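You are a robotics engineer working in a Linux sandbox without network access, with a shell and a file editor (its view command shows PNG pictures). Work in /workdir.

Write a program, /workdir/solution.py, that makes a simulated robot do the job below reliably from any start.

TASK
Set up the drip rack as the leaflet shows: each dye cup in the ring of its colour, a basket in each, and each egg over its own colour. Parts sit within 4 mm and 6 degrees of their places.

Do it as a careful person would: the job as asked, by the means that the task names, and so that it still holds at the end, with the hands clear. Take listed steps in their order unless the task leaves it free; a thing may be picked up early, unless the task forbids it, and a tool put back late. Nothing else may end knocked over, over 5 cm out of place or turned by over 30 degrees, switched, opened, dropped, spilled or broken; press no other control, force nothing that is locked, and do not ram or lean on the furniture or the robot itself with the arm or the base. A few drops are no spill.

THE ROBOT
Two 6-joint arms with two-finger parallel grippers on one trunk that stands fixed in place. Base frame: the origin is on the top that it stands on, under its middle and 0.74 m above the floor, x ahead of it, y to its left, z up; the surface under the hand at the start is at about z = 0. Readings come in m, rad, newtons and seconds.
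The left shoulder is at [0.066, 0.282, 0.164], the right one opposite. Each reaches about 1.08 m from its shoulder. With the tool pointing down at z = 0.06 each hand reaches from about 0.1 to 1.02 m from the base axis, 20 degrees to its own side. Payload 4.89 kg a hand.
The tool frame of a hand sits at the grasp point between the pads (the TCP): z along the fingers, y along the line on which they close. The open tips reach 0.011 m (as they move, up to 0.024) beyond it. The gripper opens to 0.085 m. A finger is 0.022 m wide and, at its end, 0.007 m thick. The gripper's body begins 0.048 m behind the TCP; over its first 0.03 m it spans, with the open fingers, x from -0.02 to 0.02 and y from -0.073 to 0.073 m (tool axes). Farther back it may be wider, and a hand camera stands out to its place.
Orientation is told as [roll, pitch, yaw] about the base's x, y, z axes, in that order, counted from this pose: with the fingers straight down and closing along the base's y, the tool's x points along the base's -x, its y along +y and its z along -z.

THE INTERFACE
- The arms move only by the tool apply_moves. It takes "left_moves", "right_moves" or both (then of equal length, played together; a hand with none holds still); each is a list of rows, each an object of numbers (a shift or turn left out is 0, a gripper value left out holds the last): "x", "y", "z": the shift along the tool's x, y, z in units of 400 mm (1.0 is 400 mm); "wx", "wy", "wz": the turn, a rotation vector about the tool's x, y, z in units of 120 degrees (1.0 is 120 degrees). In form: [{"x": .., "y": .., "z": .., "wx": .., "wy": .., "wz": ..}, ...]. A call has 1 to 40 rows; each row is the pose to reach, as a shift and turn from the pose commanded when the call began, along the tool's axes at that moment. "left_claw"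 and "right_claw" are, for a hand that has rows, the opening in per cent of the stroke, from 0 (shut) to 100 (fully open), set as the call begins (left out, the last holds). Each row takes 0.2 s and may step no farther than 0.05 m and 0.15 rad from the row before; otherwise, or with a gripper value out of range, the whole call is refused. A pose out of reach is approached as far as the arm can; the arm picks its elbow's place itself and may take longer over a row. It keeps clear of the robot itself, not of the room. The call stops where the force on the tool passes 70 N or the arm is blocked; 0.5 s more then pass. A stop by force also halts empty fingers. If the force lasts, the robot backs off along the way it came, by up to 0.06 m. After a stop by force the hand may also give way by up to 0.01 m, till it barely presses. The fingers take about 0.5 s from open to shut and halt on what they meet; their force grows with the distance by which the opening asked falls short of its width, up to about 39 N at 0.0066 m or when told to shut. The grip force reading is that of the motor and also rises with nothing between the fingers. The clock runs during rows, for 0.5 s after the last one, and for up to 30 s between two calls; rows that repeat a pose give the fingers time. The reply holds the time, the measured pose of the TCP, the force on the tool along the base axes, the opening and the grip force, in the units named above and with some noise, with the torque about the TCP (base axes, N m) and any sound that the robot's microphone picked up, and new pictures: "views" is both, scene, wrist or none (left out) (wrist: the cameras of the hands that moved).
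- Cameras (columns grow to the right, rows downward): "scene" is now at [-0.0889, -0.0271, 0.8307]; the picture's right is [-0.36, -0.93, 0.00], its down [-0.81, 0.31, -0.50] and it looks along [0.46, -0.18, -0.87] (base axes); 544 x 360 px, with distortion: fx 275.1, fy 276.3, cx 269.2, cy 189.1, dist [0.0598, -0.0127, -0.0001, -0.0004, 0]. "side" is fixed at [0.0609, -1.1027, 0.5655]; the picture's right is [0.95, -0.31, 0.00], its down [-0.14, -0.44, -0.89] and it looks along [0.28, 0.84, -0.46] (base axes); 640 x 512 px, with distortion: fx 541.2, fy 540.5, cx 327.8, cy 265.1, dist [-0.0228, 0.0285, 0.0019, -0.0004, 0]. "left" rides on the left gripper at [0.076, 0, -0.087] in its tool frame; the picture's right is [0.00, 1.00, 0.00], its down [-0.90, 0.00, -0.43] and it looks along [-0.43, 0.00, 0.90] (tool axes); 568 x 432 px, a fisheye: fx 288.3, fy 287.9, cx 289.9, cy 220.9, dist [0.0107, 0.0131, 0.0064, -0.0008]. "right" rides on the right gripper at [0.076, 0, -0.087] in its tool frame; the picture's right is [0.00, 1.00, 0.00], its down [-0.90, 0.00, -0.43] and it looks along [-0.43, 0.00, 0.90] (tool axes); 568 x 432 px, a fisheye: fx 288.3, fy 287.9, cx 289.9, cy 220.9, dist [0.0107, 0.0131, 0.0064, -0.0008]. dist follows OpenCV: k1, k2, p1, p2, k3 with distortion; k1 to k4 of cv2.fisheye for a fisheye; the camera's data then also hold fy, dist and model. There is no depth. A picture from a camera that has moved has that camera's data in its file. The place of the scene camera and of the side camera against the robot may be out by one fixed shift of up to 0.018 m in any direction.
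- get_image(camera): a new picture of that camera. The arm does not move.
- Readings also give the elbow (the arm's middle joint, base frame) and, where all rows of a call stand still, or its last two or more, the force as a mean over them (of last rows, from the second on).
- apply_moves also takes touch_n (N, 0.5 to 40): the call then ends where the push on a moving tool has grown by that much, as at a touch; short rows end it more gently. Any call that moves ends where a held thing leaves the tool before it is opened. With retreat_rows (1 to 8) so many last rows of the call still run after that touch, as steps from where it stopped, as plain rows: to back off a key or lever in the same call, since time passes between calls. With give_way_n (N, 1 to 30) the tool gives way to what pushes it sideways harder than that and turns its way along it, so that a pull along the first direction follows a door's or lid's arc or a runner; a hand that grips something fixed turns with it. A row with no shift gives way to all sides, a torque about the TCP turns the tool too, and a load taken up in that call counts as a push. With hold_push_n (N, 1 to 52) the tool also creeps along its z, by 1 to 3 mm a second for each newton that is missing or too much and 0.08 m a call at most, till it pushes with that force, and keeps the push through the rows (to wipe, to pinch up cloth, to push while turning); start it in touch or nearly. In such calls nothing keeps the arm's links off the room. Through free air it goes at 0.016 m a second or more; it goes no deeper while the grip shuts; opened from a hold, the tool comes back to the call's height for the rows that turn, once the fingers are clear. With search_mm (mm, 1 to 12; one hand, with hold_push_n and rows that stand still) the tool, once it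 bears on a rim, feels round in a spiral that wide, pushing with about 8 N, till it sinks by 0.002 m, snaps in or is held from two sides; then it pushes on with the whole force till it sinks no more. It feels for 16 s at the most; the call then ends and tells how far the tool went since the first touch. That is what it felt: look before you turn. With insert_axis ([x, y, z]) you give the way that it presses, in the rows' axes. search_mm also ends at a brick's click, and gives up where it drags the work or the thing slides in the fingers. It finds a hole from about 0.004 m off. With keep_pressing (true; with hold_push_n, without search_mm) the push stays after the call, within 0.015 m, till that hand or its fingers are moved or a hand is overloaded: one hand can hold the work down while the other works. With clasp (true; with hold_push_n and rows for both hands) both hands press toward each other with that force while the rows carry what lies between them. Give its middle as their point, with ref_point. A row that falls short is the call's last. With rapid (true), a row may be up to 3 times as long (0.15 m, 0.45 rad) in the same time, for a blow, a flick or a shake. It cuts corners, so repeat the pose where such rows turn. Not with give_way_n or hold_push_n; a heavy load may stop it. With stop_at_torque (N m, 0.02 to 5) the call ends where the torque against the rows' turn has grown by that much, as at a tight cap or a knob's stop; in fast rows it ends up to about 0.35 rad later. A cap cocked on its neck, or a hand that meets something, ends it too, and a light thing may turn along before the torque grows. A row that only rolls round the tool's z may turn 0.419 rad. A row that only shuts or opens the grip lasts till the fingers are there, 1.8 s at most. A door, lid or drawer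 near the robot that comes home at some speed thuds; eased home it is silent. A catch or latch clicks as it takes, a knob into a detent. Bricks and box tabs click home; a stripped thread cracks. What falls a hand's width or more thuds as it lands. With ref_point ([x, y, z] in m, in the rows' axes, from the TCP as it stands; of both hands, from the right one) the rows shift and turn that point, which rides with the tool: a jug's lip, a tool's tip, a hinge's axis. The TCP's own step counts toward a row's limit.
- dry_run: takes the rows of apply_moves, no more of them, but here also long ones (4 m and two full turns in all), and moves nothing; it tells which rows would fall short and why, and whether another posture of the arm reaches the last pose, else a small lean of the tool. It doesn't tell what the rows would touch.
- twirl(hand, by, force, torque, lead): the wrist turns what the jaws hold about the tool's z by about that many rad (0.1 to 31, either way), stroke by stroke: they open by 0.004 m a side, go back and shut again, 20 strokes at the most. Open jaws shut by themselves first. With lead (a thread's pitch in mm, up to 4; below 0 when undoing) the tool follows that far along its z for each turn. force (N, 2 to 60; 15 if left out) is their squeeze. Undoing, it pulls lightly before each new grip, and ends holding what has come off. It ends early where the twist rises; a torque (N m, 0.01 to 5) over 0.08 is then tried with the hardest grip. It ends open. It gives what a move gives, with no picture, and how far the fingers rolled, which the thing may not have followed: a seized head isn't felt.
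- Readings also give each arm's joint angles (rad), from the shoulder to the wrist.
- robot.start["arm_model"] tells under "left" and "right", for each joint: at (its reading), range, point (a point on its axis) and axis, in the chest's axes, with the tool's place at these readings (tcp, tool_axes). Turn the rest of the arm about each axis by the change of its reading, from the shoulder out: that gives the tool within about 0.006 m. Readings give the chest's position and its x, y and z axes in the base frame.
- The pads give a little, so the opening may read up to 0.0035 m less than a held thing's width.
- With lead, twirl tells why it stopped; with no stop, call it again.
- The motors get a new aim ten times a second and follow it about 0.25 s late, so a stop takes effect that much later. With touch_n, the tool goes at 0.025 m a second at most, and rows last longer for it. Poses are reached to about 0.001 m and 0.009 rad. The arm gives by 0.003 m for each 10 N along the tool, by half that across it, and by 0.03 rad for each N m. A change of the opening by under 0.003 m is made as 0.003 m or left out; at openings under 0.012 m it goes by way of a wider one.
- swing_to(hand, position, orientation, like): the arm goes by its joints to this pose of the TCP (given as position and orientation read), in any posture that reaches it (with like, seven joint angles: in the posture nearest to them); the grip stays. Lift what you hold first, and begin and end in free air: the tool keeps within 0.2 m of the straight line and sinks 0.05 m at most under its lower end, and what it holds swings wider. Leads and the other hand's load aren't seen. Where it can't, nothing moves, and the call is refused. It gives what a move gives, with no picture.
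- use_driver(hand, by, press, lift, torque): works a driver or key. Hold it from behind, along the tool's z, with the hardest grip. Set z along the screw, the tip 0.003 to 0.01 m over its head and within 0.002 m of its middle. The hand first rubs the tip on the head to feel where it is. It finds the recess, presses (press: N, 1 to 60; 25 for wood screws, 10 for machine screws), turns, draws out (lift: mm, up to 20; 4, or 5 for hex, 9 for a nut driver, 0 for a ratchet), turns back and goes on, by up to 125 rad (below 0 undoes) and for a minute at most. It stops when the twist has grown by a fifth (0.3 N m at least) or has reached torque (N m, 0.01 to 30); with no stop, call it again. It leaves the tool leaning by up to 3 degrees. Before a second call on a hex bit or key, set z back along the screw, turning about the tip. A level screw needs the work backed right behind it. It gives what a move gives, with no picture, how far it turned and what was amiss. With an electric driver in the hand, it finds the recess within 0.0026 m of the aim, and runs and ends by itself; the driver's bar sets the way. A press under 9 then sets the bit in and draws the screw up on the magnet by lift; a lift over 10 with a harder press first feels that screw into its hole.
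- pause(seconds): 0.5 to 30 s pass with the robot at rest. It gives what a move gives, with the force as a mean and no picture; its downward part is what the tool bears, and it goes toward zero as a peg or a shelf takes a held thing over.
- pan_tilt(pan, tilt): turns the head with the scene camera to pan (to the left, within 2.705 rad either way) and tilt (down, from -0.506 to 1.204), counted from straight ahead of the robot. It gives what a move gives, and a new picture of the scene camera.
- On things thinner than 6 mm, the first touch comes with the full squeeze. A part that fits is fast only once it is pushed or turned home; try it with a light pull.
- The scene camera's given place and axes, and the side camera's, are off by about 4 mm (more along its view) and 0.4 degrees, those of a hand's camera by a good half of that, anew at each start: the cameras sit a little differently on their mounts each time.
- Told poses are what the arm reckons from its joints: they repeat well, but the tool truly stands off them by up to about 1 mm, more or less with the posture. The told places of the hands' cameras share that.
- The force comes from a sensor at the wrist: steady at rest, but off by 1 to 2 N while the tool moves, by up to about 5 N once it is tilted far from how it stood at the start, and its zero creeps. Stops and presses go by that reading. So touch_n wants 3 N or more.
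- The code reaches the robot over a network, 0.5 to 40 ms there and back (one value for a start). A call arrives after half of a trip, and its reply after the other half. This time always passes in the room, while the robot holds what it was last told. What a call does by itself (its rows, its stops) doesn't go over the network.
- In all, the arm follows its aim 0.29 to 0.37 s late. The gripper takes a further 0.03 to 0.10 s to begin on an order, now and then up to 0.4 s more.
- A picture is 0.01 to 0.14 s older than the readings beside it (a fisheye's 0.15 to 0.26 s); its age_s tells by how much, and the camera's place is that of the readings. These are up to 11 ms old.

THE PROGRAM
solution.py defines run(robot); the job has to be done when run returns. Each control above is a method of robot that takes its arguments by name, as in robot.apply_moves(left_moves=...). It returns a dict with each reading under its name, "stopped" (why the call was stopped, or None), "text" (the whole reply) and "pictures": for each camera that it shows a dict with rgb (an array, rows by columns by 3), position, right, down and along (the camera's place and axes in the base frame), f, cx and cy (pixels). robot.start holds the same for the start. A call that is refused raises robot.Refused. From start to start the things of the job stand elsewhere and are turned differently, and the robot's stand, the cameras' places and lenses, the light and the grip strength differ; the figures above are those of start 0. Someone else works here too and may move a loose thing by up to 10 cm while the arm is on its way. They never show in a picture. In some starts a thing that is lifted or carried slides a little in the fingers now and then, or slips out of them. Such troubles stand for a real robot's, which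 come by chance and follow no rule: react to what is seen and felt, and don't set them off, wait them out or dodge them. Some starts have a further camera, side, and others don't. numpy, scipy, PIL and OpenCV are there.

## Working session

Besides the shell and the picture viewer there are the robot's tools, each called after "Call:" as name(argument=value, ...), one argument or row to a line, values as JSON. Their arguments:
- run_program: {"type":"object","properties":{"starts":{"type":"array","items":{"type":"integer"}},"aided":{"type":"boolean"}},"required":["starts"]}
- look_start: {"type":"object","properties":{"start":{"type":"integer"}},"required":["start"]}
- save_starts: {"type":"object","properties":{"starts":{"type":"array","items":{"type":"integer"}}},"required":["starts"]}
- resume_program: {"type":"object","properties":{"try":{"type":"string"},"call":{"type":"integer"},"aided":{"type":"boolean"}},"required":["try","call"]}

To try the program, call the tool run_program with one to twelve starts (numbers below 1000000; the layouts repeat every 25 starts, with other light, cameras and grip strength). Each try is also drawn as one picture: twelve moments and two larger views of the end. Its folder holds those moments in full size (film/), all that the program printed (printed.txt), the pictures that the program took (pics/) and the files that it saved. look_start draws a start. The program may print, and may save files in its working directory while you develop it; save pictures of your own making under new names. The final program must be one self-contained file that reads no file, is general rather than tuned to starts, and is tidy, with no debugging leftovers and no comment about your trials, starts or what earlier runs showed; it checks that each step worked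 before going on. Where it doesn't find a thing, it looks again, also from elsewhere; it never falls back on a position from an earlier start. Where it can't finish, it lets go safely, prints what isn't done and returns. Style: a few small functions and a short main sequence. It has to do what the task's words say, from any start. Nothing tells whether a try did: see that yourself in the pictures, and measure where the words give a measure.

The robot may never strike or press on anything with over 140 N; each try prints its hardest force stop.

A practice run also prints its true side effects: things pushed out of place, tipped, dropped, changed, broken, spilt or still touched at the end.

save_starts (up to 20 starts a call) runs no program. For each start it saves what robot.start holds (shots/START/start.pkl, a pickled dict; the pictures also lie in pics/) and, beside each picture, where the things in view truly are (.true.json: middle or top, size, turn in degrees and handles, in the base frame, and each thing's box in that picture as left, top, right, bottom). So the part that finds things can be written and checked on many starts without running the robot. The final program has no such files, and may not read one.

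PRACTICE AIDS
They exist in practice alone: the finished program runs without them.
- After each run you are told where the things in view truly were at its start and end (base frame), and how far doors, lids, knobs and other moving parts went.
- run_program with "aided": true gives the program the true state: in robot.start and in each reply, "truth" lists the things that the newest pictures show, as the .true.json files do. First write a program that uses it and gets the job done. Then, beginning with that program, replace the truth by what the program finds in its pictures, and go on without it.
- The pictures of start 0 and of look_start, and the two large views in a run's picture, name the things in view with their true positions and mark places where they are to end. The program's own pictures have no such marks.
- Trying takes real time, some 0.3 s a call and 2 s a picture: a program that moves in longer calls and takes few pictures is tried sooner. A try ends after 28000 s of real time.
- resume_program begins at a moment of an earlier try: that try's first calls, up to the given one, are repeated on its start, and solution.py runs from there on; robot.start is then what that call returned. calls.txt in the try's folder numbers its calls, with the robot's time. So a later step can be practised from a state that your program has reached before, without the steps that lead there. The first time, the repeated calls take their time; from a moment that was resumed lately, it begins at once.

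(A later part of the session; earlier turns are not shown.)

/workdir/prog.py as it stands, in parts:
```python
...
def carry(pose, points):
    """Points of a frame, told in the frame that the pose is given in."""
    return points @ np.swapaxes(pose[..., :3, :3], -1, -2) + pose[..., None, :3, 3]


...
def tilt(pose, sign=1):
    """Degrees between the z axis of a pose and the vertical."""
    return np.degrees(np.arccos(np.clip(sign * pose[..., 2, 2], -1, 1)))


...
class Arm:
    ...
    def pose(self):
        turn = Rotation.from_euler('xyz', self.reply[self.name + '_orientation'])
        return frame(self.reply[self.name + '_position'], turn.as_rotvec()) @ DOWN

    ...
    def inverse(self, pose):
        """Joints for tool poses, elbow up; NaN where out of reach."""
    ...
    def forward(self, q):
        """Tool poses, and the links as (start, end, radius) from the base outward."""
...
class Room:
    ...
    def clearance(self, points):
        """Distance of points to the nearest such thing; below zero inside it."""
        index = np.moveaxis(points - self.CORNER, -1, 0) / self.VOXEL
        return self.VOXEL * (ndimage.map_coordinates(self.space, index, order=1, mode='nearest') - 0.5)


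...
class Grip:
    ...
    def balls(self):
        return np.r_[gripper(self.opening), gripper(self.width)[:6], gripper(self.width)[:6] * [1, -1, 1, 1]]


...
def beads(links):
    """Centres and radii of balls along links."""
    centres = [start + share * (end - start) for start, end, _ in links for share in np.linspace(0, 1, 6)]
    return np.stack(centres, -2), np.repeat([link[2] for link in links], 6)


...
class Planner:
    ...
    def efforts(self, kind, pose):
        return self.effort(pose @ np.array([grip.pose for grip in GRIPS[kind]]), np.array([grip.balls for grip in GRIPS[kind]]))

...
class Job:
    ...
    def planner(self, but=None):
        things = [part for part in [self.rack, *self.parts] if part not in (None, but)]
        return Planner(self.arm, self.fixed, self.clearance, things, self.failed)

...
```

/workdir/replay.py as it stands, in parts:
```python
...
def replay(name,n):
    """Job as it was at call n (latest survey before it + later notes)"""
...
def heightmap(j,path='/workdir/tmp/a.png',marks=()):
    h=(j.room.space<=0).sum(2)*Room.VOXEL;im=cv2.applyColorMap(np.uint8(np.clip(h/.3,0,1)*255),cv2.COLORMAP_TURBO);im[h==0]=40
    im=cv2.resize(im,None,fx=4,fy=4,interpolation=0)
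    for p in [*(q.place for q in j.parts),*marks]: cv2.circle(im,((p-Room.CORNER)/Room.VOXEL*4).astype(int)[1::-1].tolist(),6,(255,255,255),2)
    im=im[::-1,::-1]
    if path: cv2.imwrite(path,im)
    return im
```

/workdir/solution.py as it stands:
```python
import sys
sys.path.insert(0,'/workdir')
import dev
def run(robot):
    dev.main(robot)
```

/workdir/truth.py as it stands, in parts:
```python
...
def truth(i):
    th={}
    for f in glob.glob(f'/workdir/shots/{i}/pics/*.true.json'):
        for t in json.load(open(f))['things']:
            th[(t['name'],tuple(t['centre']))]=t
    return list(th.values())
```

```bash
cd /workdir && cat src/30_vision.py; cat dev.py; cat replay.py; cat rl.py; cat ev.sh fin.py sub.py
```

```text
# ---------------------------------------------------------------- seeing

FLAT = np.array([0.02, 0.02, 1e-5, 1e-4, 1e-4, 0.5])    # slack of a fit: shifts and turns, base axes
FREE = np.array([0.005, 0.005, 0.005, 0.1, 0.1, 0.1])
LEVEL = np.array([0.003, 0.003, 0.002, 1e-4, 1e-4, 1e-4])
ROCK = np.array([1e-5, 1e-5, 0.002, 0.3, 0.3, 1e-3])
MOUNT = np.array([0.002, 0.002, 0.002, 0.005, 0.005, 0.005])
CELL = 0.003
TABLE = np.array([-0.1, -1.3, 0]), (300, 600)       # the corner of the table's map, and its cells along x and y


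class Camera:
    """What is learnt about the hand's camera: how it sits on its mount, and how it shows the table's wood."""

    def __init__(self):
        self.mount, self.wood = np.eye(4), (0.15, -0.65)

    def shades(self, rgb):
        """How much each pixel has of each colour, and where it may show the bare table."""
        red, green, blue = np.moveaxis(np.log(rgb + 4), -1, 0)
        u, v = red - green, blue - green
        wood = (abs(u - 0.2) < 0.15) & (abs(v + 0.7) < 0.4)
        if wood.mean() > 0.3:
            self.wood = np.median(u[wood]), np.median(v[wood])
        u, v = u - self.wood[0], v - self.wood[1]
        margins = {'red': np.minimum(u - 0.25, u + 0.5 * v - 0.1), 'yellow': np.minimum(-v - 0.3, 0.4 - abs(u)),
                   'green': np.minimum(-u - 0.45, -v - 0.3 * u), 'blue': np.minimum(-u - 0.35, v + 0.3 * u - 0.1)}
        maps = {name: np.clip(margin / 0.25 + 0.8, 0, 3) for name, margin in margins.items()}
        plain = cv2.morphologyEx(green, cv2.MORPH_GRADIENT, np.ones((3, 3))) < 0.2
        wood = plain & (cv2.blur(u - 0.3 * v, (3, 3)) > -0.055) & (u < 0.25) & (v > -0.45)
        usual = cv2.resize(ndimage.median_filter(green[::8, ::8], 15), green.shape[::-1])
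        for name, mask in (('wood', wood), ('bare', wood & (green < usual + 0.22))):
            maps[name] = cv2.dilate(cv2.erode(np.float32(mask), np.ones((11, 11))), np.ones((9, 9)))
        return dict(maps, white=2 * np.minimum(red, blue + 0.3), bright=3 * np.max([red, green, blue], 0))


class View:
    """A picture from the hand's camera."""

    def __init__(self, camera, picture, tool, opening):
        self.lens, self.mount, self.told = picture, camera.mount, np.eye(4)
        self.told[:3] = np.transpose([picture[key] for key in ('right', 'down', 'along', 'position')])
        rgb = cv2.GaussianBlur(picture['rgb'].astype(np.float32), (0, 0), 0.7)
        clear = cv2.erode(np.float32(cv2.blur(rgb.max(-1), (3, 3)) > 4), np.ones((7, 7)), borderValue=0)
        balls = gripper(opening)[:-2]
        for centre, radius in zip(self.local(carry(tool, balls[:, :3])), balls[:, 3]):
            size = picture['f'] * radius / norm(centre) + 3
            cv2.circle(clear, self.pixels(centre).astype(int).tolist(), int(size), 0, -1)
        self.maps = {name: np.int16(100 * image) for name, image in dict(camera.shades(rgb), rgb=rgb, clear=clear).items()}

    def local(self, points):
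        return carry(np.linalg.inv(self.told @ self.mount), points)

    def faces(self, part):
        centre = self.local(part.place[None])[0]
        return centre[2] > 0.5 * norm(centre)

    def heights(self, points):
        """The heights over the table of points of the camera's frame."""
        return carry(self.told @ self.mount, points)[:, 2]

    def pixels(self, points):
        """Where points of the camera's frame show in the picture."""
        off = norm(points[..., :2])[..., None] + 1e-9
        angle = np.arctan2(off, points[..., 2:])
        bent = angle * np.polyval(np.r_[self.lens['dist'][::-1], 1], angle * angle)
        return points[..., :2] * bent / off * [self.lens['f'], self.lens['fy']] + [self.lens['cx'], self.lens['cy']]

    def read(self, name, pixels):
        count, image = pixels.size // 2, self.maps[name]
        rows = np.resize(pixels.astype(np.float32), (count // 256 + 1, 256, 2))
        values = cv2.remap(image, rows, None, cv2.INTER_LINEAR).reshape(-1, *image.shape[2:])
        return values[:count].reshape(pixels.shape[:-1] + image.shape[2:]) * np.float32(0.01)

    def table(self, height):
        """Where the cells of a level plane over the table show."""
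        corner, size = TABLE
        coarse = corner + CELL * grid(*(np.arange(2, count, 5) for count in size), [height / CELL])
        return cv2.resize(np.float32(self.pixels(self.local(coarse))).reshape(size[0] // 5, -1, 2), size[::-1])

    def outline(self, points, count=48):
        """Evenly spaced points on the silhouette of a convex piece, and its outward normals in the picture."""
        pixels = self.pixels(points)
        flat = points[:, :2] / points[:, 2:]
        hull = cv2.convexHull(flat.astype(np.float32), returnPoints=False)[:, 0]
        hull = np.r_[hull, hull[0]]
        along = np.r_[0, np.cumsum(norm(np.diff(pixels[hull], axis=0)))]
        marks = np.linspace(0, along[-1], count, endpoint=False)
        rim = np.stack([np.interp(marks, along, values) for values in points[hull].T], -1)
        ahead = self.pixels(np.roll(rim, -1, 0)) - self.pixels(np.roll(rim, 1, 0))
        return rim, unit(ahead[:, ::-1] * [1, -1])

    def relief(self, piece, floor):
        """The share of a convex piece's silhouette, above some height, along which an edge of any colour runs."""
        points, normals = self.outline(self.local(piece))
        pixels = self.pixels(points) + np.array([-1.2, 0, 1.2])[:, None, None] * normals
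        across, along = (norm(np.log((self.read('rgb', pixels + step) + 4) / (self.read('rgb', pixels - step) + 4)))
                         for step in (0.8 * normals, 0.8 * normals[:, ::-1] * [1, -1]))
        shown = (self.read('clear', pixels[1]) > 0.9) & (self.heights(points) > floor)
        return np.clip((across - along).max(0) / 0.12, 0, 1)[shown].sum() / max(shown.sum(), 15)

    def edges(self, colour, points, normals, reach):
        """For each outline point: pixels along its normal to the edge of the colour, and how sure that is."""
        start = self.pixels(points)
        steps = np.linspace(-1, 1, 21) * (reach * self.lens['f'] / norm(points) + 1)[:, None]

        def at(name, offsets):
            return self.read(name, start[:, None] + offsets[..., None] * normals[:, None])

        def slope(offsets):
            return norm(at('rgb', offsets + 0.8) - at('rgb', offsets - 0.8))

        change = np.clip(at(colour, steps - 2) - at(colour, steps + 2), 0, 1)
        best = np.argmax(change * np.sqrt(slope(steps)), 1)[:, None]
        near = np.take_along_axis(steps, best, 1) + np.linspace(-1.5, 1.5, 13)
        peak = slope(near)
        peak = np.maximum(peak - 0.6 * peak.max(1, keepdims=True), 0) + 1e-9
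        return dot(near, peak) / peak.sum(1), np.take_along_axis(change, best, 1)[:, 0]


def traces(part, views, reach):
    """Per view and outline: the view, the points in its frame, their normals, edge offsets and certainties."""
    for view in views:
        if view.faces(part):
            eye = np.linalg.inv(part.pose) @ view.told[:, 3]
            for piece, side, *colour in part.kind.outlines:
                if side < 0 and unit(eye[:3] - piece.mean(0))[2] < 0.2:
                    continue
                points, normals = view.outline(view.local(carry(part.pose, piece)))
                shown = view.read('clear', view.pixels(points)) > 0.9
                shown &= view.heights(points) > (part.kind.sunk if part.ring else -1)
                if shown.sum() > 12:
                    points, normals = points[shown], side * normals[shown]
                    yield view, points, normals, *view.edges(*colour or [part.colour], points, normals, reach)


def slopes(view, points, normals, centre):
    """How far outline points move along their normals as a part, or else the camera, shifts and turns."""
    pull = np.stack([dot(view.pixels(points + 1e-5 * axis) - view.pixels(points), normals) / 1e-5 for axis in (X, Y, Z)], -1)
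    to_base = (view.told @ view.mount)[:3, :3].T
    return np.c_[pull @ to_base, np.cross(points - view.local(centre[None]), pull) @ to_base, -pull, np.cross(pull, points)]


def fit(part, views, slack, reaches=(0.008, 0.004, 0.002, 0.001)):
    """The part, moved so that its outlines lie on the edges in the pictures.

    With twelve values of slack, the last six let the camera move on its mount as well.
    """
    change, moved = np.zeros(len(slack)), replace(part)
    pivot = part.place + part.kind.pivot * part.pose[:3, 2]
    for reach in reaches:
        found = list(traces(moved, views, reach))
        if not found:
            break
        rates = np.concatenate([slopes(*trace[:3], pivot + change[:3]) for trace in found])[:, :len(slack)]
        rates[:, 3:6] -= part.kind.round * np.outer(rates[:, 3:6] @ moved.pose[:3, 2], moved.pose[:3, 2])
        offsets, sure = np.concatenate([trace[3:] for trace in found], 1)
        step = np.zeros(len(slack))
        for width in np.array([4, 2, 1, 1]) * (0.4 + 200 * reach):
            weighted = rates.T * sure / (1 + ((offsets - rates @ step) / width) ** 2) ** 2
            step = np.linalg.solve(weighted @ rates + np.diag(slack ** -2), weighted @ offsets - change / slack ** 2)
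        change += step
        moved.pose = frame(pivot + change[:3], change[3:6]) @ frame(-pivot) @ part.pose
        if len(slack) > 6:
            views[0].mount[:] = frame(change[6:9], change[9:])
    agree = {}
    for view, _, _, offsets, sure in traces(moved, views, 0.001):
        agree.setdefault(view, []).extend(sure / (1 + offsets ** 2))
    best = max(min(len(views), 3), round(0.6 * len(agree)))
    moved.match = sum(sorted(sum(values) / max(len(values), 30) for values in agree.values())[-best:]) / best
    return moved


def spots(kind, colour, views, count):
    """The places that look most like a kind of thing in the pictures, laid flat on the table."""
    height, inner, outer, past = kind.mark
    radius = CELL * np.hypot(*np.mgrid[-20:21, -20:21])
    on, off = (radius >= inner) & (radius <= outer), (abs(radius - past - 0.004) < 0.004) | (radius < inner - 0.012)
    total, shown = 0, 1
    for view in views:
        pixels = view.table(height)
        shade = view.read(colour, pixels).clip(max=2 if colour in COLOURS else None)
        whole = cv2.erode(view.read('clear', pixels), np.uint8(radius < past)) > 0.9
        total, shown = total + whole * cv2.filter2D(shade, -1, on / on.sum() - off / off.sum()), shown + whole
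    likeness = total / shown
    rows, columns = np.nonzero((likeness == cv2.dilate(likeness, np.ones((15, 15)))) & (likeness > 0.1))
    best = np.argsort(-likeness[rows, columns])[:count]
    return TABLE[0] + CELL * np.c_[rows, columns, 0 * rows][best]


def turned(basket, views, trust=0.0):
    """A basket, spun so that its spokes lie on white in the pictures, and its tab on edges with a bright top.

    `trust` is a head start for the spoke at which the tab is believed to be.
    """
    if basket.kind is not BASKET:
        return basket
    views = [view for view in views if view.faces(basket)]

    def whiteness(view, marks, poses):
        pixels = view.pixels(view.local(carry(poses, marks)))
        flange = np.median(view.read('white', view.pixels(view.local(carry(basket.pose, lathe(0.032, 0))))))
        return np.where(view.read('clear', pixels) > 0.9, view.read('white', pixels) - flange, 0).mean(-1)

    def tab(view, pose):
        edges = view.relief(carry(pose, TAB), pose[2, 3] + 0.003)
        return edges + 0.3 * np.clip(whiteness(view, TAB_TOP, pose) + 0.7, -1.5, 0)

    poses = basket.pose @ about(Z, np.arange(-30, 30))
    spokes = sum((whiteness(view, SPOKES, poses) for view in views), np.zeros(60))
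    poses = poses[np.argmax(spokes)] @ spun(np.eye(4), 6)
    tabs = [sum(tab(view, pose) + trust * (index == 0) for view in views) for index, pose in enumerate(poses)]
    return replace(basket, pose=poses[np.argmax(tabs)])


def recognise(kind, colour, spot, views):
    """The best fit of a kind of thing at rest near a spot."""
    parts = [fit(Part(kind, colour, frame(spot) @ rest), views, FLAT) for rest in kind.rests]
    return max(parts, key=lambda part: part.match)


def find(kind, colour, views, known, count=1):
    """Up to so many things of a kind that the pictures show apart from the known ones."""
    found = []
    for spot in spots(kind, colour, views, count + 5):
        if sum(part.match > 0.6 for part in found) < count:
            part = recognise(kind, colour, spot, views)
            if part.match > 0.45 and all(norm(part.place - other.place) > 0.035 for other in known + found):
                found.append(part)
    return [turned(part, views) for part in sorted(found, key=lambda part: -part.match)[:count]]


def settled(part, holder, views):
    """How a part sits in the rack. An egg can only rock in its basket, so each picture is lined up on that."""
    if part.kind is EGG:
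        basket = fit(holder, views, LEVEL)
        for view in views:
            view.told = frame(basket.place - fit(basket, [view], LEVEL * [1, 1, 0.2, 1, 1, 1], (0.002, 0.001)).place) @ view.told
        part = replace(part, pose=frame(basket.place + (EGG.seat - BASKET.seat) * Z))
    fits = [fit(part, views, {CUP: LEVEL, BASKET: FREE, EGG: ROCK}[part.kind])]
    if fits[0].match < 0.55:
        for side, lean in grid(range(0, 360, 60), (20, 50, 90)):
            askew = raised(part.pose, 0.005) @ about(Z, side) @ about(Y, lean) @ about(Z, -side)
            fits.append(fit(replace(part, pose=askew), views, FREE))
    return turned(max(fits, key=lambda fit: fit.match + 0.1 * (fit is fits[0])), views, 0.1)


def find_rack(views):
    """The rack, its frame on the table with x toward the back, and the place of each ring in that frame."""
    rings = [max((recognise(RING, colour, spot, views) for spot in spots(RING, colour, views, 3)),
                 key=lambda ring: ring.match) for colour in COLOURS]
    places = np.array([ring.place for ring in rings]) - RING_HEIGHT * Z
    middle = places.mean(0)
    row = np.linalg.svd(places - middle)[2][0]
    row *= np.sign(row[1])
    slots = {colour: (round(dot(place - middle, row) / RING_PITCH - 0.5) + 0.5) * RING_PITCH * Y
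             for colour, place in zip(COLOURS, places)}
    outlines = [(points + slots[colour] + RING_HEIGHT * Z, side, colour) for colour in COLOURS for points, side in RING.outlines]
    kind = Kind('rack', outlines, box((-0.048, -0.19, 0.002), (0.048, 0.19, RING_HEIGHT), 0.008), (), [], round=False)
    return fit(Part(kind, '', frame(middle, -np.arcsin(row[0]) * Z)), views, FLAT), slots


def unknown(view, parts):
    """Where a picture shows something other than the gripper and the known parts."""
    mask = view.maps['clear'].copy()
    for part in parts:
        points = view.local(carry(part.pose, part.kind.skin))
        points = points[points[:, 2] > 0.3 * norm(points)]
        if len(points):
            hull = cv2.convexHull(view.pixels(points).astype(np.int32))
            cv2.polylines(cv2.fillConvexPoly(mask, hull, 0), [hull], True, 0, 9)
    return mask


class Room:
    """The space left by the wall and by whatever else stands on the table: where the table shows through."""
    VOXEL, TALLEST = 0.006, 0.275
    CORNER, SIZE = np.array([-0.03, -1.25, 0.003]), (140, 300, 70)

    def __init__(self, views, parts, base):
        for view in views:
            view.maps['unknown'] = unknown(view, parts)
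        cells = self.CORNER + self.VOXEL * grid(*map(np.arange, self.SIZE[:2]), [0])
        bare, strange = self.votes(views, 'bare', cells)
        table = (bare > np.maximum(strange, 1)).reshape(self.SIZE[:2]).sum(1) > 5
        covered = (strange > 3 * bare) & (norm(cells[:, :2] - base[:2]) > 0.12)
        covered = ndimage.binary_opening(covered.reshape(self.SIZE[:2]), np.ones((4, 4))).ravel()
        tops = 2 * covered
        for layer in range(2, int(self.TALLEST / self.VOXEL)):
            wood, strange = self.votes(views, 'wood', cells[covered] + layer * self.VOXEL * Z)
            covered[covered] = strange >= 3 * wood
            tops += covered
        tops = tops.reshape(self.SIZE[:2])
        tops[np.nonzero(table)[0].max() + 1:] = 2 * self.SIZE[2]
        self.space = np.full(self.SIZE, np.inf, np.float32)
        for layer in range(self.SIZE[2]):
            beside = ndimage.distance_transform_edt(tops <= layer)[..., None]
            self.space[..., layer:] = np.minimum(self.space[..., layer:], np.hypot(beside, np.arange(self.SIZE[2] - layer)))
            self.space[..., layer] -= np.minimum(ndimage.distance_transform_edt(tops > layer), tops - layer).clip(0)

    @staticmethod
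    def votes(views, name, points):
        """How many pictures show the table at each point, and how many something strange."""
        table = strange = 0
        for view in views:
            pixels = view.pixels(view.local(points))
            counts, wood = view.read('unknown', pixels) > 0.9, view.read(name, pixels) > 0.5
            table, strange = table + (counts & wood), strange + (counts & ~wood)
        return table, strange

    def clearance(self, points):
        """Distance of points to the nearest such thing; below zero inside it."""
        index = np.moveaxis(points - self.CORNER, -1, 0) / self.VOXEL
        return self.VOXEL * (ndimage.map_coordinates(self.space, index, order=1, mode='nearest') - 0.5)


"""dev harness: logs estimates against the truth (never used for control)."""
import sys,pickle,time
import prog
from prog import *
OUT=None
def log(*a):
    print(*a,file=OUT,flush=True)
NAMES={'cup':'%s dye cup','egg':'%s egg'}
class Spy:
    def __init__(s,robot):
        s.r=robot;s.start=robot.start;s.Refused=robot.Refused;s.n=0;s.truth=[];s.known=[];s.pics=[];s.t=0;s.forces=[]
    def __getattr__(s,name):
        def f(**k):
            r=getattr(s.r,name)(**k);s.n+=1;s.t=r.get('time',s.t)
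            if r.get('stopped'): log('   #%d t%.0f STOP'%(s.n,s.t),r['stopped'][:90],np.round(r['right_position'],3),r['right_wrist_force'])
            for l in r['text'].split('\n'):
                if 'leant' in l or 'blocked' in l: log('   #%d LEANT'%s.n,l[:120],np.round(r['right_position'],3))
                if 'out of reach' in l: log('   #%d SHORT'%s.n,l[60:230],np.round(r['right_position'],3),np.round(r['right_joint angles'],2))
            snd=[l for l in r['text'].split('\n') if any(w in l.lower() for w in('sound','heard','thud','click','crack'))]
            if snd: log('   #%d t%.0f SOUND'%(s.n,s.t),snd)
            if r.get('pictures'):
                s.truth=r.get('truth') or []
                s.pics.append(dict(n=s.n,t=s.t,truth=s.truth,reply={k:v for k,v in r.items() if k.startswith('right_')}))
                left=list(s.known);new=[]
                pairs=sorted(((norm(np.subtract(u['centre'],t['centre'])),i,j) for i,t in enumerate(s.truth) for j,u in enumerate(left) if u['name']==t['name']))
                ui,uj=set(),set()
                for d,i,j in pairs:
                    if i in ui or j in uj or (d>0.15 and s.truth[i]['name'] in('leaflet','drip basket','white egg')): continue
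                    ui.add(i);uj.add(j);t=s.truth[i]
                    if d>0.0025 and not any(w in t['name'] for w in s.busy): log('   #%d t%.0f MOVED'%(s.n,s.t),t['name'],left[j]['centre'],t['centre'],t['tilt'])
                s.known=[u for j,u in enumerate(left) if j not in uj]+list(s.truth)
            return r
        return f
    busy=()
def true_of(spy,p):
    n=NAMES[p.kind.name]%p.colour if p.kind.name in NAMES else 'drip '+p.kind.name
    c=[t for t in spy.truth if t['name']==n]
    return min(c,key=lambda t:norm(p.place-t['centre'])) if c else None
def compare(spy,p):
    t=true_of(spy,p);s='%s %s m%.2f'%(p.colour,p.kind.name,p.match)
    if not t: return s+' at %s tilt %.1f'%(p.place.round(3),tilt(p.pose))
    c=p.place+(p.pose[:3,2]*0.004 if p.kind is BASKET else 0)
    s+=' err %s tilt %.1f/%d'%(((c-t['centre'])*1e3).round(1),tilt(p.pose),t['tilt'])
    if p.kind is BASKET: s+=' dyaw %.1f'%((np.degrees(np.arctan2(p.pose[1,0],p.pose[0,0]))-t['yaw']-90+180)%360-180)
    if p.kind is EGG and 30<tilt(p.pose)<150: s+=' dyaw %.1f'%((np.degrees(np.arctan2(p.pose[1,2],p.pose[0,2]))-t['yaw']+45)%90-45)
    return s
class DevJob(Job):
    def note(s,what,*a):
        spy=s.arm.robot
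        if what in('locate','load','seen','grip'):
            extra=''
            if what=='load':
                extra=' | held '+compare(spy,a[1]).split(' ',3)[3]+' gap %.1f F%.0f'%(s.arm.gap*1e3,s.arm.reply['right_grip_force'])+(' SLID' if a[2] else '')
            if what=='seen':
                extra=' %s E%.2f views %d'%(a[0].ring,error(a[0],s.goal(a[0].kind,a[0].ring)),len(s.lastviews));spy.pics[-1]['group']=s.lastviews;spy.busy=()
            log('  #%d'%spy.n,what,compare(spy,a[0]),extra)
            spy.pics[-1].setdefault('notes',[]).append((what,a[0].kind.name,a[0].colour,a[0].pose,s.load.pose if s.load else None,a[0].ring))
        elif what=='plan':
            p,col,cost,g,stop=a;spy.busy=(p.colour+' '+('dye cup' if p.kind is CUP else 'egg'),) if p.kind is not BASKET else ('basket',)
            log('#%d t%.0f plan %s %s at %s -> %s %s cost %.1f grip %s lean %.0f'%(spy.n,spy.t,p.colour,p.kind.name,p.place.round(3),col,'REDO' if p.ring else '' if stop is None else 'STAGE %s'%stop[:3,3].round(2),cost,g.group,tilt(p.pose@g.pose,-1)))
        elif what=='aim': log('  aim %.1f drop %.0f'%(a[0],a[1]*1e3))
        else: log('  #%d'%spy.n,what.upper(),*a)
    def views(s,poses):
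        spy=s.arm.robot;k=len(spy.pics);V=super().views(poses);s.lastviews=[p['n'] for p in spy.pics[k:]];return V
    def travel(s,goal):
        try: super().travel(goal)
        except Mishap as e: log('  #%d NOTRAVEL'%s.arm.robot.n,e,goal[:3,3].round(2));raise
    def survey(s):
        t0=time.time();super().survey()
        log('#%d survey %.0fs rack %.2f:'%(s.arm.robot.n,time.time()-t0,s.rack.match),' '.join('%s%s%.2f'%(p.colour[0],p.kind.name[0],p.match) for p in s.parts if not p.ring))
def main(robot,after=None):
    global OUT
    OUT=open('log.txt','w');spy=Spy(robot);jobs=[]
    def make(r):
        jobs.append(DevJob(r));return jobs[0]
    prog.Job=make
    try:
        prog.run(spy)
        if after: after(jobs[0],spy)
    except Exception:
        import traceback;log(traceback.format_exc());print('EXC',traceback.format_exc()[-300:])
    finally:
        prog.Job=Job
        import resource;u=resource.getrusage(0);log('END calls %d t %.0f rss %d MB cpu %.0f s'%(spy.n,spy.t,u.ru_maxrss/1024,u.ru_utime))
        j=jobs[0] if jobs else None
        pickle.dump(dict(pics=spy.pics,mount=j and j.camera.mount,rack=j and j.rack and j.rack.pose,slots=j and j.slots),open('log.pkl','wb'))
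from rl import *
import re
class R0: start=pickle.load(open('/workdir/shots/0/start.pkl','rb'))
def replay(name,n):
    """Job as it was at call n (latest survey before it + later notes)"""
    r=Run(name);L=open(r.dir+'/log.txt').read();ns=list(r.P)
    end=max(int(m) for m in re.findall(r'^#(\d+) survey',L,re.M) if int(m)<=n);first=end==int(re.findall(r'^#(\d+) survey',L,re.M)[0])
    sw=[k for k in ns if k<=end and (first or abs(r.tool(k)[2,3]-.33)<.005)][-(18 if first else 14):]
    V=[r.view(k) for k in sw];j=Job(R0);j.camera=r.cam;j.slots=r.L['slots']
    K=Kind('rack',[(p+j.slots[c]+RING_HEIGHT*Z,s,c) for c in COLOURS for p,s in RING.outlines],box((-0.048,-0.19,0.002),(0.048,0.19,RING_HEIGHT),0.008),(),[],round=False)
    j.rack=Part(K,'',r.L['rack'])
    def seat(upto): return list({(p.kind,p.ring):p for k,p,l in r.notes('seen') if k<=upto and p.ring}.values())
    j.parts=seat(end)
    for kind,colour,count in [(k,c,1) for k in (CUP,EGG) for c in COLOURS]+[(BASKET,'white',4)]:
        count-=sum((p.kind,p.colour)==(kind,colour) for p in j.parts);j.parts+=find(kind,colour,V,j.parts,count) if count else []
    j.room=Room(V,[j.rack,*j.parts],j.arm.base);j.clearance=j.room.clearance
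    taken=[p for k,p,l in r.notes('grip') if end<k<=n]
    j.parts=seat(n)+[p for p in j.parts if not p.ring and all(norm(p.place-q.place)>.02 for q in taken)]
    k=max(k for k in ns if k<=n);j.arm.reply=r.P[k]['reply'];r.cache={}
    return j,r
def heightmap(j,path='/workdir/tmp/a.png',marks=()):
    h=(j.room.space<=0).sum(2)*Room.VOXEL;im=cv2.applyColorMap(np.uint8(np.clip(h/.3,0,1)*255),cv2.COLORMAP_TURBO);im[h==0]=40
    im=cv2.resize(im,None,fx=4,fy=4,interpolation=0)
    for p in [*(q.place for q in j.parts),*marks]: cv2.circle(im,((p-Room.CORNER)/Room.VOXEL*4).astype(int)[1::-1].tolist(),6,(255,255,255),2)
    im=im[::-1,::-1]
    if path: cv2.imwrite(path,im)
    return im
from prog import *
import pickle,json,glob,os
from PIL import Image
class Run:
    def __init__(s,name):
        s.dir=glob.glob('/workdir/runs/'+name)[0];s.L=pickle.load(open(s.dir+'/log.pkl','rb'));s.P={p['n']:p for p in s.L['pics']}
        s.cam=Camera();s.cam.mount[:]=s.L['mount'];s.files=sorted(glob.glob(s.dir+'/pics/*_right.png'),key=lambda f:int(os.path.basename(f).split('_')[0]))[1:]
        s.idx={p['n']:i for i,p in enumerate(s.L['pics'])};s.cache={}
        s.view(s.L['pics'][3]['n'])
    def tool(s,n):
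        r=s.P[n]['reply'];return frame(r['right_position'],Rotation.from_euler('xyz',r['right_orientation']).as_rotvec())@DOWN
    def view(s,n):
        if n not in s.cache:
            f=s.files[s.idx[n]];pic=json.load(open(f[:-3]+'json'));pic['rgb']=np.array(Image.open(f).convert('RGB'))
            s.cache[n]=View(s.cam,pic,s.tool(n),s.P[n]['reply']['right_finger_gap'])
        return s.cache[n]
    def truth(s,n,name,near=None):
        c=[t for t in s.P[n]['truth'] if t['name']==name]
        return min(c,key=lambda t:0 if near is None else norm(np.subtract(t['centre'],near))) if c else None
    def notes(s,what=None,kind=None):
        for n,p in s.P.items():
            for w,k,col,pose,load,ring in p.get('notes',[]):
                if what in(None,w) and kind in(None,k) and k!='rack': yield n,Part({'cup':CUP,'egg':EGG,'basket':BASKET}[k],col,pose,ring=ring if isinstance(ring,str) else 'x'*(ring>0)),load
# events of runs: sh ev.sh '015_start2' [pattern] [max lines]   (glob allowed)
for d in /workdir/runs/$1; do echo "== ${d##*/}"; grep -E "${2:-MISHAP|SHORT|LEANT|MOVED|SLID|NOTRAVEL|SOUND|REDO|STAGE|Trace|Error}" $d/log.txt | sed -E 's/stopped in row [0-9]+ \(right hand\): //; s/the force on the tool changed by as much as was asked; the/touch/; s/ +/ /g; s/; the commanded pose.*//' | cut -c1-${W:-150} | head -${3:-24}; done
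"""final offsets per start from aided logs: python fin.py 011"""
import sys,pickle,glob,numpy as np
COL=('red','yellow','green','blue')
def final(d):
    L=pickle.load(open(d+'/log.pkl','rb'));last={};rack=None
    for p in L['pics']:
        for t in p['truth']:
            if t['name']=='drip rack': rack=t
    if rack is None: return 'no truth'
    c=np.array(rack['centre'])
    for p in L['pics']:
        for t in p['truth']:
            k=t['name'].split()[-1]
            if k in('cup','basket','egg'):
                for i in range(4):
                    o=np.array(t['centre'])-[c[0],c[1]+.132-.088*i,{'cup':.056,'basket':.1,'egg':.1}[k]]
                    if np.hypot(*o[:2])<.03 and abs(o[2])<.035: last[k,i]=(o*1e3,t)
    s=''
    for k in('cup','basket','egg'):
        s+=' %s:'%k[0]
        for i in range(4):
            if (k,i) not in last: s+=' --';continue
            o,t=last[k,i];s+=' %.1f/%d'%(np.linalg.norm(o),t['tilt'])+('/%+d'%((t['yaw']+90+180)%360-180) if k=='basket' else '' if t['name'].startswith(COL[i]) else 'WRONG')
    return s
if __name__=='__main__':
  for a in sys.argv[1:]:
    for d in sorted(glob.glob('runs/%s*'%a)): print(d[5:],final(d))
def sub(path,*pairs):
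    s=open(path).read()
    for a,b in pairs:
        assert s.count(a)==1,(path,a,s.count(a))
        s=s.replace(a,b)
    open(path,'w').write(s)
```

```bash
cd /workdir && sh ev.sh 015_start14 | cut -c1-220 | head -70; ls runs | tail -12
```

```text
== 015_start14
 #82 load red cup m0.64 err [-0.8 -0.2 0.3] tilt 3.0/3 | held err [-1.4 -2.4 -5.1] tilt 0.3/3 gap 65.9 F19 SLID
#209 t465 plan white basket at [ 0.186 -0.524 0.022] -> yellow STAGE [ 0.46 -0.49 0.02] cost 7.6 grip (0.074, 30, 345) lean 30
 #232 MISHAP the white basket has gone
#291 t636 plan white basket at [ 0.151 -0.313 0.022] -> yellow STAGE [0.22 0.09 0.02] cost 8.1 grip (0.074, 45, 330) lean 45
#338 t731 plan white basket at [ 0.416 -0.163 0.097] -> yellow REDO cost 2.4 grip (0.074, 0, 90) lean 0
#419 t902 plan yellow egg at [ 0.415 -0.16 0.101] -> yellow REDO cost 4.4 grip (0.0425, -15, 0) lean 10
#446 t956 plan blue egg at [ 0.183 -0.046 0.022] -> blue STAGE [0.22 0.09 0.02] cost 8.5 grip (0.0425, 90, 0) lean 0
#492 t1051 plan green egg at [ 0.136 -0.141 0.021] -> green STAGE [0.19 0.06 0.02] cost 8.7 grip (0.0425, 105, 0) lean 15
#538 t1148 plan green egg at [ 0.415 -0.249 0.101] -> green REDO cost 4.6 grip (0.0425, 15, 0) lean 8
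014_start12
014_start14
014_start15
014_start2
014_start9
015_start1
015_start10
015_start12
015_start14
015_start2
015_start9
016_start2
```

View /workdir/start0/pics/000_side.png

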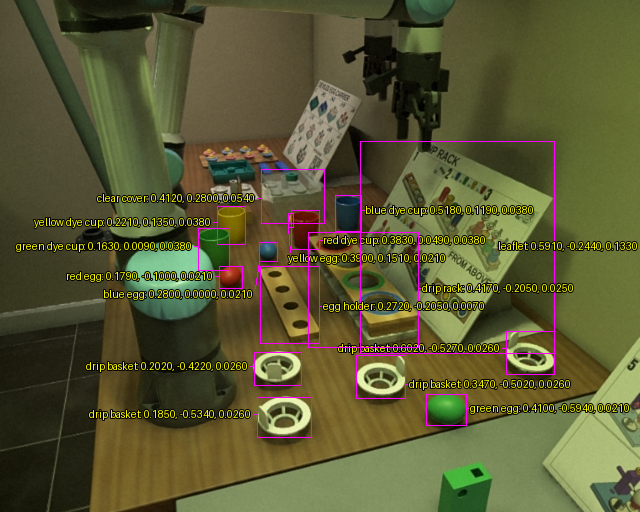

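```bash
cd /workdir && cat truth.py; python - <<'E'
from truth import *
import numpy as np
for i in range(25):
    T=truth(i)
    T=T if isinstance(T,list) else list(T.values())
    r=[t for t in T if t['name']=='drip rack'][0]
    s='%2d rack %s |'%(i,np.round(r['centre'][:2],3))
    for t in T:
        if any(w in t['name'] for w in('cup','basket','egg')) and 'holder' not in t['name'] and (t['centre'][0]>r['centre'][0]+.1 or t['centre'][1]>.15):
            s+=' %s(%.2f,%.2f)'%(t['name'].split()[-1][0],*t['centre'][:2])
    print(s)
T=truth(2)
for t in T: print(t['name'],t['centre'],t.get('size'),t.get('yaw'))
E
ls runs/016_start2; tail -5 runs/016_start2/log.txt
```

```text
import json,glob,pickle,numpy as np
def truth(i):
    th={}
    for f in glob.glob(f'/workdir/shots/{i}/pics/*.true.json'):
        for t in json.load(open(f))['things']:
            th[(t['name'],tuple(t['centre']))]=t
    return list(th.values())
 0 rack [ 0.417 -0.205] | e(0.39,0.15) c(0.52,0.12) b(0.60,-0.53)
 1 rack [ 0.367 -0.155] | c(0.35,0.18) c(0.49,0.13) b(0.49,-0.46)
calls.txt
film
film.png
printed.txt
solution.pyTraceback (most recent call last):
  File "<stdin>", line 6, in <module>
IndexError: list index out of range
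tail: cannot open 'runs/016_start2/log.txt' for reading: No such file or directory
```

```bash
cd /workdir && cat runs/016_start2/printed.txt | head -30 | cut -c1-200; cat runs/016_start2/solution.py | head -30; tail -3 runs/016_start2/calls.txt | cut -c1-200; python - <<'E'
from truth import *
import numpy as np
for i in range(25):
    T=truth(i)+(truth(i+25) if i<15 else [])
    r=[t for t in T if t['name']=='drip rack']
    if not r: print(i,'norack');r=[dict(centre=[.4,0])]
    r=r[0]
    s='%2d rack %s |'%(i,np.round(r['centre'][:2],3))
    seen=set()
    for t in T:
        if any(w in t['name'] for w in('cup','basket','egg')) and 'holder' not in t['name'] and (t['centre'][0]>r['centre'][0]+.1 or t['centre'][1]>.15):
            u=' %s(%.2f,%.2f)'%(t['name'].split()[-1][0],*t['centre'][:2])
            if u not in seen: s+=u;seen.add(u)
    print(s)
for t in truth(27): print(t['name'],t['centre'],t.get('size'),t.get('yaw'))
E
```

```text
['time: 305.2', 'right_position: [0.641, 0.183, 0.0788]', 'right_orientation: [0.005, -0.004, -1.05]', 'right_wrist_force: [0.3, 0.4, 1.2]', 'right_moment: [-0.05, 0.03, -0.01]', 'right_finger_gap: 0.
import sys,pickle
sys.path.insert(0,'/workdir')
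from prog import *
def run(robot):
    print([l for l in robot.start['text'].split('\n') if not l.startswith(('left','chest'))])
132 301.8 s apply_moves
133 302.7 s apply_moves
134 305.2 s apply_moves
 0 rack [ 0.417 -0.205] | e(0.39,0.15) c(0.52,0.12) b(0.60,-0.53) t(0.43,0.47)
 1 rack [ 0.367 -0.155] | c(0.35,0.18) c(0.49,0.13) b(0.49,-0.46)
 2 rack [ 0.417 -0.105] | c(0.35,0.22) c(0.46,0.17) c(0.64,0.18) b(0.58,-0.43) t(0.43,0.56)
3 norack
 3 rack [0.4 0. ] | b(0.61,-0.60) c(0.51,0.01)
4 norack
 4 rack [0.4 0. ] | c(0.55,0.08) b(0.59,-0.61)
 5 rack [ 0.417 -0.205] | b(0.52,-0.54) t(0.43,0.47)
 6 rack [ 0.417 -0.205] | b(0.56,-0.50)
7 norack
 7 rack [0.4 0. ] | c(0.51,-0.01) b(0.59,-0.61)
8 norack
 8 rack [0.4 0. ] | c(0.60,-0.30) b(0.56,-0.92)
 9 rack [ 0.417 -0.105] | c(0.41,0.20) c(0.31,0.21) c(0.62,0.15) b(0.61,-0.43) t(0.43,0.56)
10 rack [ 0.417 -0.505] | c(0.56,-0.23)
11 norack
11 rack [0.4 0. ] | c(0.37,0.16) c(0.11,0.21) c(0.51,0.21) b(0.54,-0.41) t(0.43,0.56)
12 rack [ 0.417 -0.105] | c(0.34,0.24) c(0.16,0.25) c(0.59,0.23) t(0.43,0.56)
13 rack [ 0.417 -0.605] | e(0.59,-0.35)
14 rack [ 0.417 -0.205] | c(0.21,0.17) t(0.43,0.47)
15 norack
15 rack [0.4 0. ] | c(0.38,0.24) e(0.29,0.26) c(0.56,0.24) t(0.43,0.56)
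16 rack [ 0.417 -0.105] | c(0.65,0.19) c(0.11,0.22) e(0.38,0.16) c(0.30,0.17) c(0.46,0.24) b(0.59,-0.44)
17 rack [ 0.417 -0.105] | c(0.36,0.21) c(0.17,0.26) c(0.24,0.16) c(0.54,0.11) t(0.43,0.56)
18 norack
18 rack [0.4 0. ] | c(0.56,-0.16) b(0.54,-0.76)
19 rack [ 0.417 -0.105] | c(0.12,0.24) e(0.43,0.19) c(0.26,0.25) c(0.54,0.20) b(0.52,-0.40) t(0.43,0.56)
20 rack [ 0.417 -0.305] | c(0.57,0.07) b(0.56,-0.56)
21 rack [ 0.417 -0.155] | c(0.55,0.18) b(0.54,-0.47)
22 norack
22 rack [0.4 0. ] | c(0.35,0.17) c(0.23,0.23) c(0.52,0.23) b(0.50,-0.41) t(0.43,0.56)
23 rack [ 0.417 -0.705] | c(0.54,-0.41) b(0.54,-1.02)
24 rack [ 0.367 -0.105] | c(0.39,0.24) e(0.12,0.18) c(0.49,0.16) b(0.50,-0.41) t(0.39,0.56)
red dye cup [0.355, 0.219, 0.038] [0.068, 0.068, 0.075] 108.0
drip basket [0.148, -0.284, 0.026] [0.075, 0.073, 0.051] 11.0
red egg [0.3, -0.297, 0.021] [0.043, 0.043, 0.055] 113.0
yellow dye cup [0.31, 0.116, 0.038] [0.068, 0.068, 0.075] -84.0
drip basket [0.261, -0.419, 0.026] [0.075, 0.073, 0.051] -100.0
yellow egg [0.145, 0.094, 0.021] [0.043, 0.043, 0.055] 145.0
green dye cup [0.461, 0.172, 0.038] [0.068, 0.068, 0.075] 34.0
drip basket [0.382, -0.407, 0.026] [0.075, 0.073, 0.051] -82.0
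green egg [0.169, -0.028, 0.021] [0.043, 0.043, 0.055] 45.0
blue dye cup [0.638, 0.182, 0.038] [0.068, 0.068, 0.075] -33.0
drip basket [0.584, -0.426, 0.026] [0.075, 0.073, 0.051] -126.0
blue egg [0.185, -0.165, 0.021] [0.043, 0.043, 0.055] -38.0
leaflet [0.595, -0.111, 0.133] [0.42, 0.193, 0.265] -88.0
drip rack [0.417, -0.105, 0.025] [0.38, 0.096, 0.05] -90.0
clear cover [0.412, 0.38, 0.054] [0.158, 0.142, 0.107] -90.0
leaflet [0.621, 0.745, 0.133] [0.42, 0.193, 0.265] -90.0
```

```bash
cd /workdir && cat > t32.py <<'E'
from replay import *
j,r=replay('015_start2',128)
pickle.dump((j.room.space,[(p.kind.name,p.colour,p.pose,p.ring) for p in j.parts]),open('tmp/s2.pkl','wb'))
p=[p for p in j.parts if p.kind is CUP and p.colour=='blue'][0]
heightmap(j)
pl=j.planner(p);G=GRIPS[CUP];T=p.pose@np.array([g.pose for g in G]);E=pl.efforts(CUP,p.pose)
rows=[]
for g,t,e in zip(G,T,E):
    q=j.arm.inverse(t)
    if np.isnan(q[0]): continue
    L=j.arm.forward(q)[1];hand=carry(t,g.balls[:,:3])
    c=[(j.clearance(beads([l])[0])-l[2]).min() for l in L[4:]]
    rows.append((e,tilt(t,-1),np.degrees(np.arctan2(-t[1,2],-t[0,2])),np.degrees(np.arctan2(t[1,0],t[0,0])),(j.clearance(hand)-g.balls[:,3]).min()*1e3,*np.array(c)*1e3,*L[5][0]))
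rows=np.array(rows);np.set_printoptions(suppress=True,linewidth=150,precision=2)
print(rows[np.argsort(rows[:,0])[:12]])
print(rows[np.argsort(-rows[:,6])[:25]])
E
python t32.py
```

```text
[[   8.93    0.     81.78  120.     -2.22    4.08   -5.92   -0.51   -2.36    0.65    0.01    0.31]
 [   8.93    0.     81.78 -150.     -5.18    4.08   -5.92   -0.51   -2.36    0.65    0.01    0.31]
 [   8.93    0.     81.78  135.      0.64    4.08   -5.92   -0.51   -2.36    0.65    0.01    0.31]
 [   8.93    0.     81.78 -165.     -0.61    4.08   -5.92   -0.51   -2.36    0.65    0.01    0.31]
 [   8.93    0.     81.78  150.      0.64    4.08   -5.92   -0.51   -2.36    0.65    0.01    0.31]
 [   8.93    0.     81.78 -180.      0.64    4.08   -5.92   -0.51   -2.36    0.65    0.01    0.31]
 [   8.93    0.     81.78  165.      0.64    4.08   -5.92   -0.51   -2.36    0.65    0.01    0.31]
 [  11.87   15.    120.    120.     10.82    1.03   -8.97   31.57   31.72    0.63    0.06    0.31]
 [  12.68   15.    120.    -60.     -9.79    1.03   -8.97   31.57   31.72    0.63    0.06    0.31]
 [  15.55    0.     81.78  -60.    -12.6     4.08   -5.92   -0.51   -2.36    0.65    0.01    0.31]
 [  16.06    0.     81.78  105.    -13.06    4.08   -5.92   -0.51   -2.36    0.65    0.01    0.31]
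 [  19.64   15.    135.    135.     20.12   -5.91  -15.91   21.89   33.74    0.62    0.05    0.3 ]]
[[    inf   15.     90.     90.    -14.56   12.89    2.89   28.22   19.49    0.66    0.07    0.32]
 [    inf   15.     90.    -90.    -14.56   12.89    2.89   28.22   19.49    0.66    0.07    0.32]
 [    inf   15.    105.    -75.     -2.57    7.44   -2.56   40.57   27.18    0.64    0.07    0.32]
 [    inf   15.    105.    105.     -2.57    7.44   -2.56   40.57   27.18    0.64    0.07    0.32]
 [    inf   45.    120.    120.      9.36  -25.28   -3.9    -7.81   18.29    0.6     0.16    0.27]
 [    inf   45.    120.    -60.      9.36  -25.28   -3.9    -7.81   18.29    0.6     0.16    0.27]
 [  25.19    0.     81.78   45.    -17.32    4.08   -5.92   -0.51   -2.36    0.65    0.01    0.31]
 [   8.93    0.     81.78  120.     -2.22    4.08   -5.92   -0.51   -2.36    0.65    0.01    0.31]
 [  25.28    0.     81.78  -75.    -20.2     4.08   -5.92   -0.51   -2.36    0.65    0.01    0.31]
 [   8.93    0.     81.78 -150.     -5.18    4.08   -5.92   -0.51   -2.36    0.65    0.01    0.31]
 [   8.93    0.     81.78 -165.     -0.61    4.08   -5.92   -0.51   -2.36    0.65    0.01    0.31]
 [   8.93    0.     81.78 -180.      0.64    4.08   -5.92   -0.51   -2.36    0.65    0.01    0.31]
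 [  34.54    0.     81.78  -90.    -26.14    4.08   -5.92   -0.51   -2.36    0.65    0.01    0.31]
 [  31.99    0.     81.78   60.    -24.59    4.08   -5.92   -0.51   -2.36    0.65    0.01    0.31]
 [   8.93    0.     81.78  135.      0.64    4.08   -5.92   -0.51   -2.36    0.65    0.01    0.31]
 [   8.93    0.     81.78  150.      0.64    4.08   -5.92   -0.51   -2.36    0.65    0.01    0.31]
 [   8.93    0.     81.78  165.      0.64    4.08   -5.92   -0.51   -2.36    0.65    0.01    0.31]
 [  15.55    0.     81.78  -60.    -12.6     4.08   -5.92   -0.51   -2.36    0.65    0.01    0.31]
 [  30.41    0.     81.78  -45.    -23.6     4.08   -5.92   -0.51   -2.36    0.65    0.01    0.31]
 [  73.36    0.     81.78  -30.    -44.96    4.08   -5.92   -0.51   -2.36    0.65    0.01    0.31]
 [  86.39    0.     81.78    0.    -50.06    4.08   -5.92   -0.51   -2.36    0.65    0.01    0.31]
 [  49.46    0.     81.78   15.    -34.23    4.08   -5.92   -0.51   -2.36    0.65    0.01    0.31]
 [  41.89    0.     81.78   75.    -30.31    4.08   -5.92   -0.51   -2.36    0.65    0.01    0.31]
 [  34.54    0.     81.78   90.    -26.14    4.08   -5.92   -0.51   -2.36    0.65    0.01    0.31]
 [  22.54    0.     81.78   30.    -14.6     4.08   -5.92   -0.51   -2.36    0.65    0.01    0.31]]
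```

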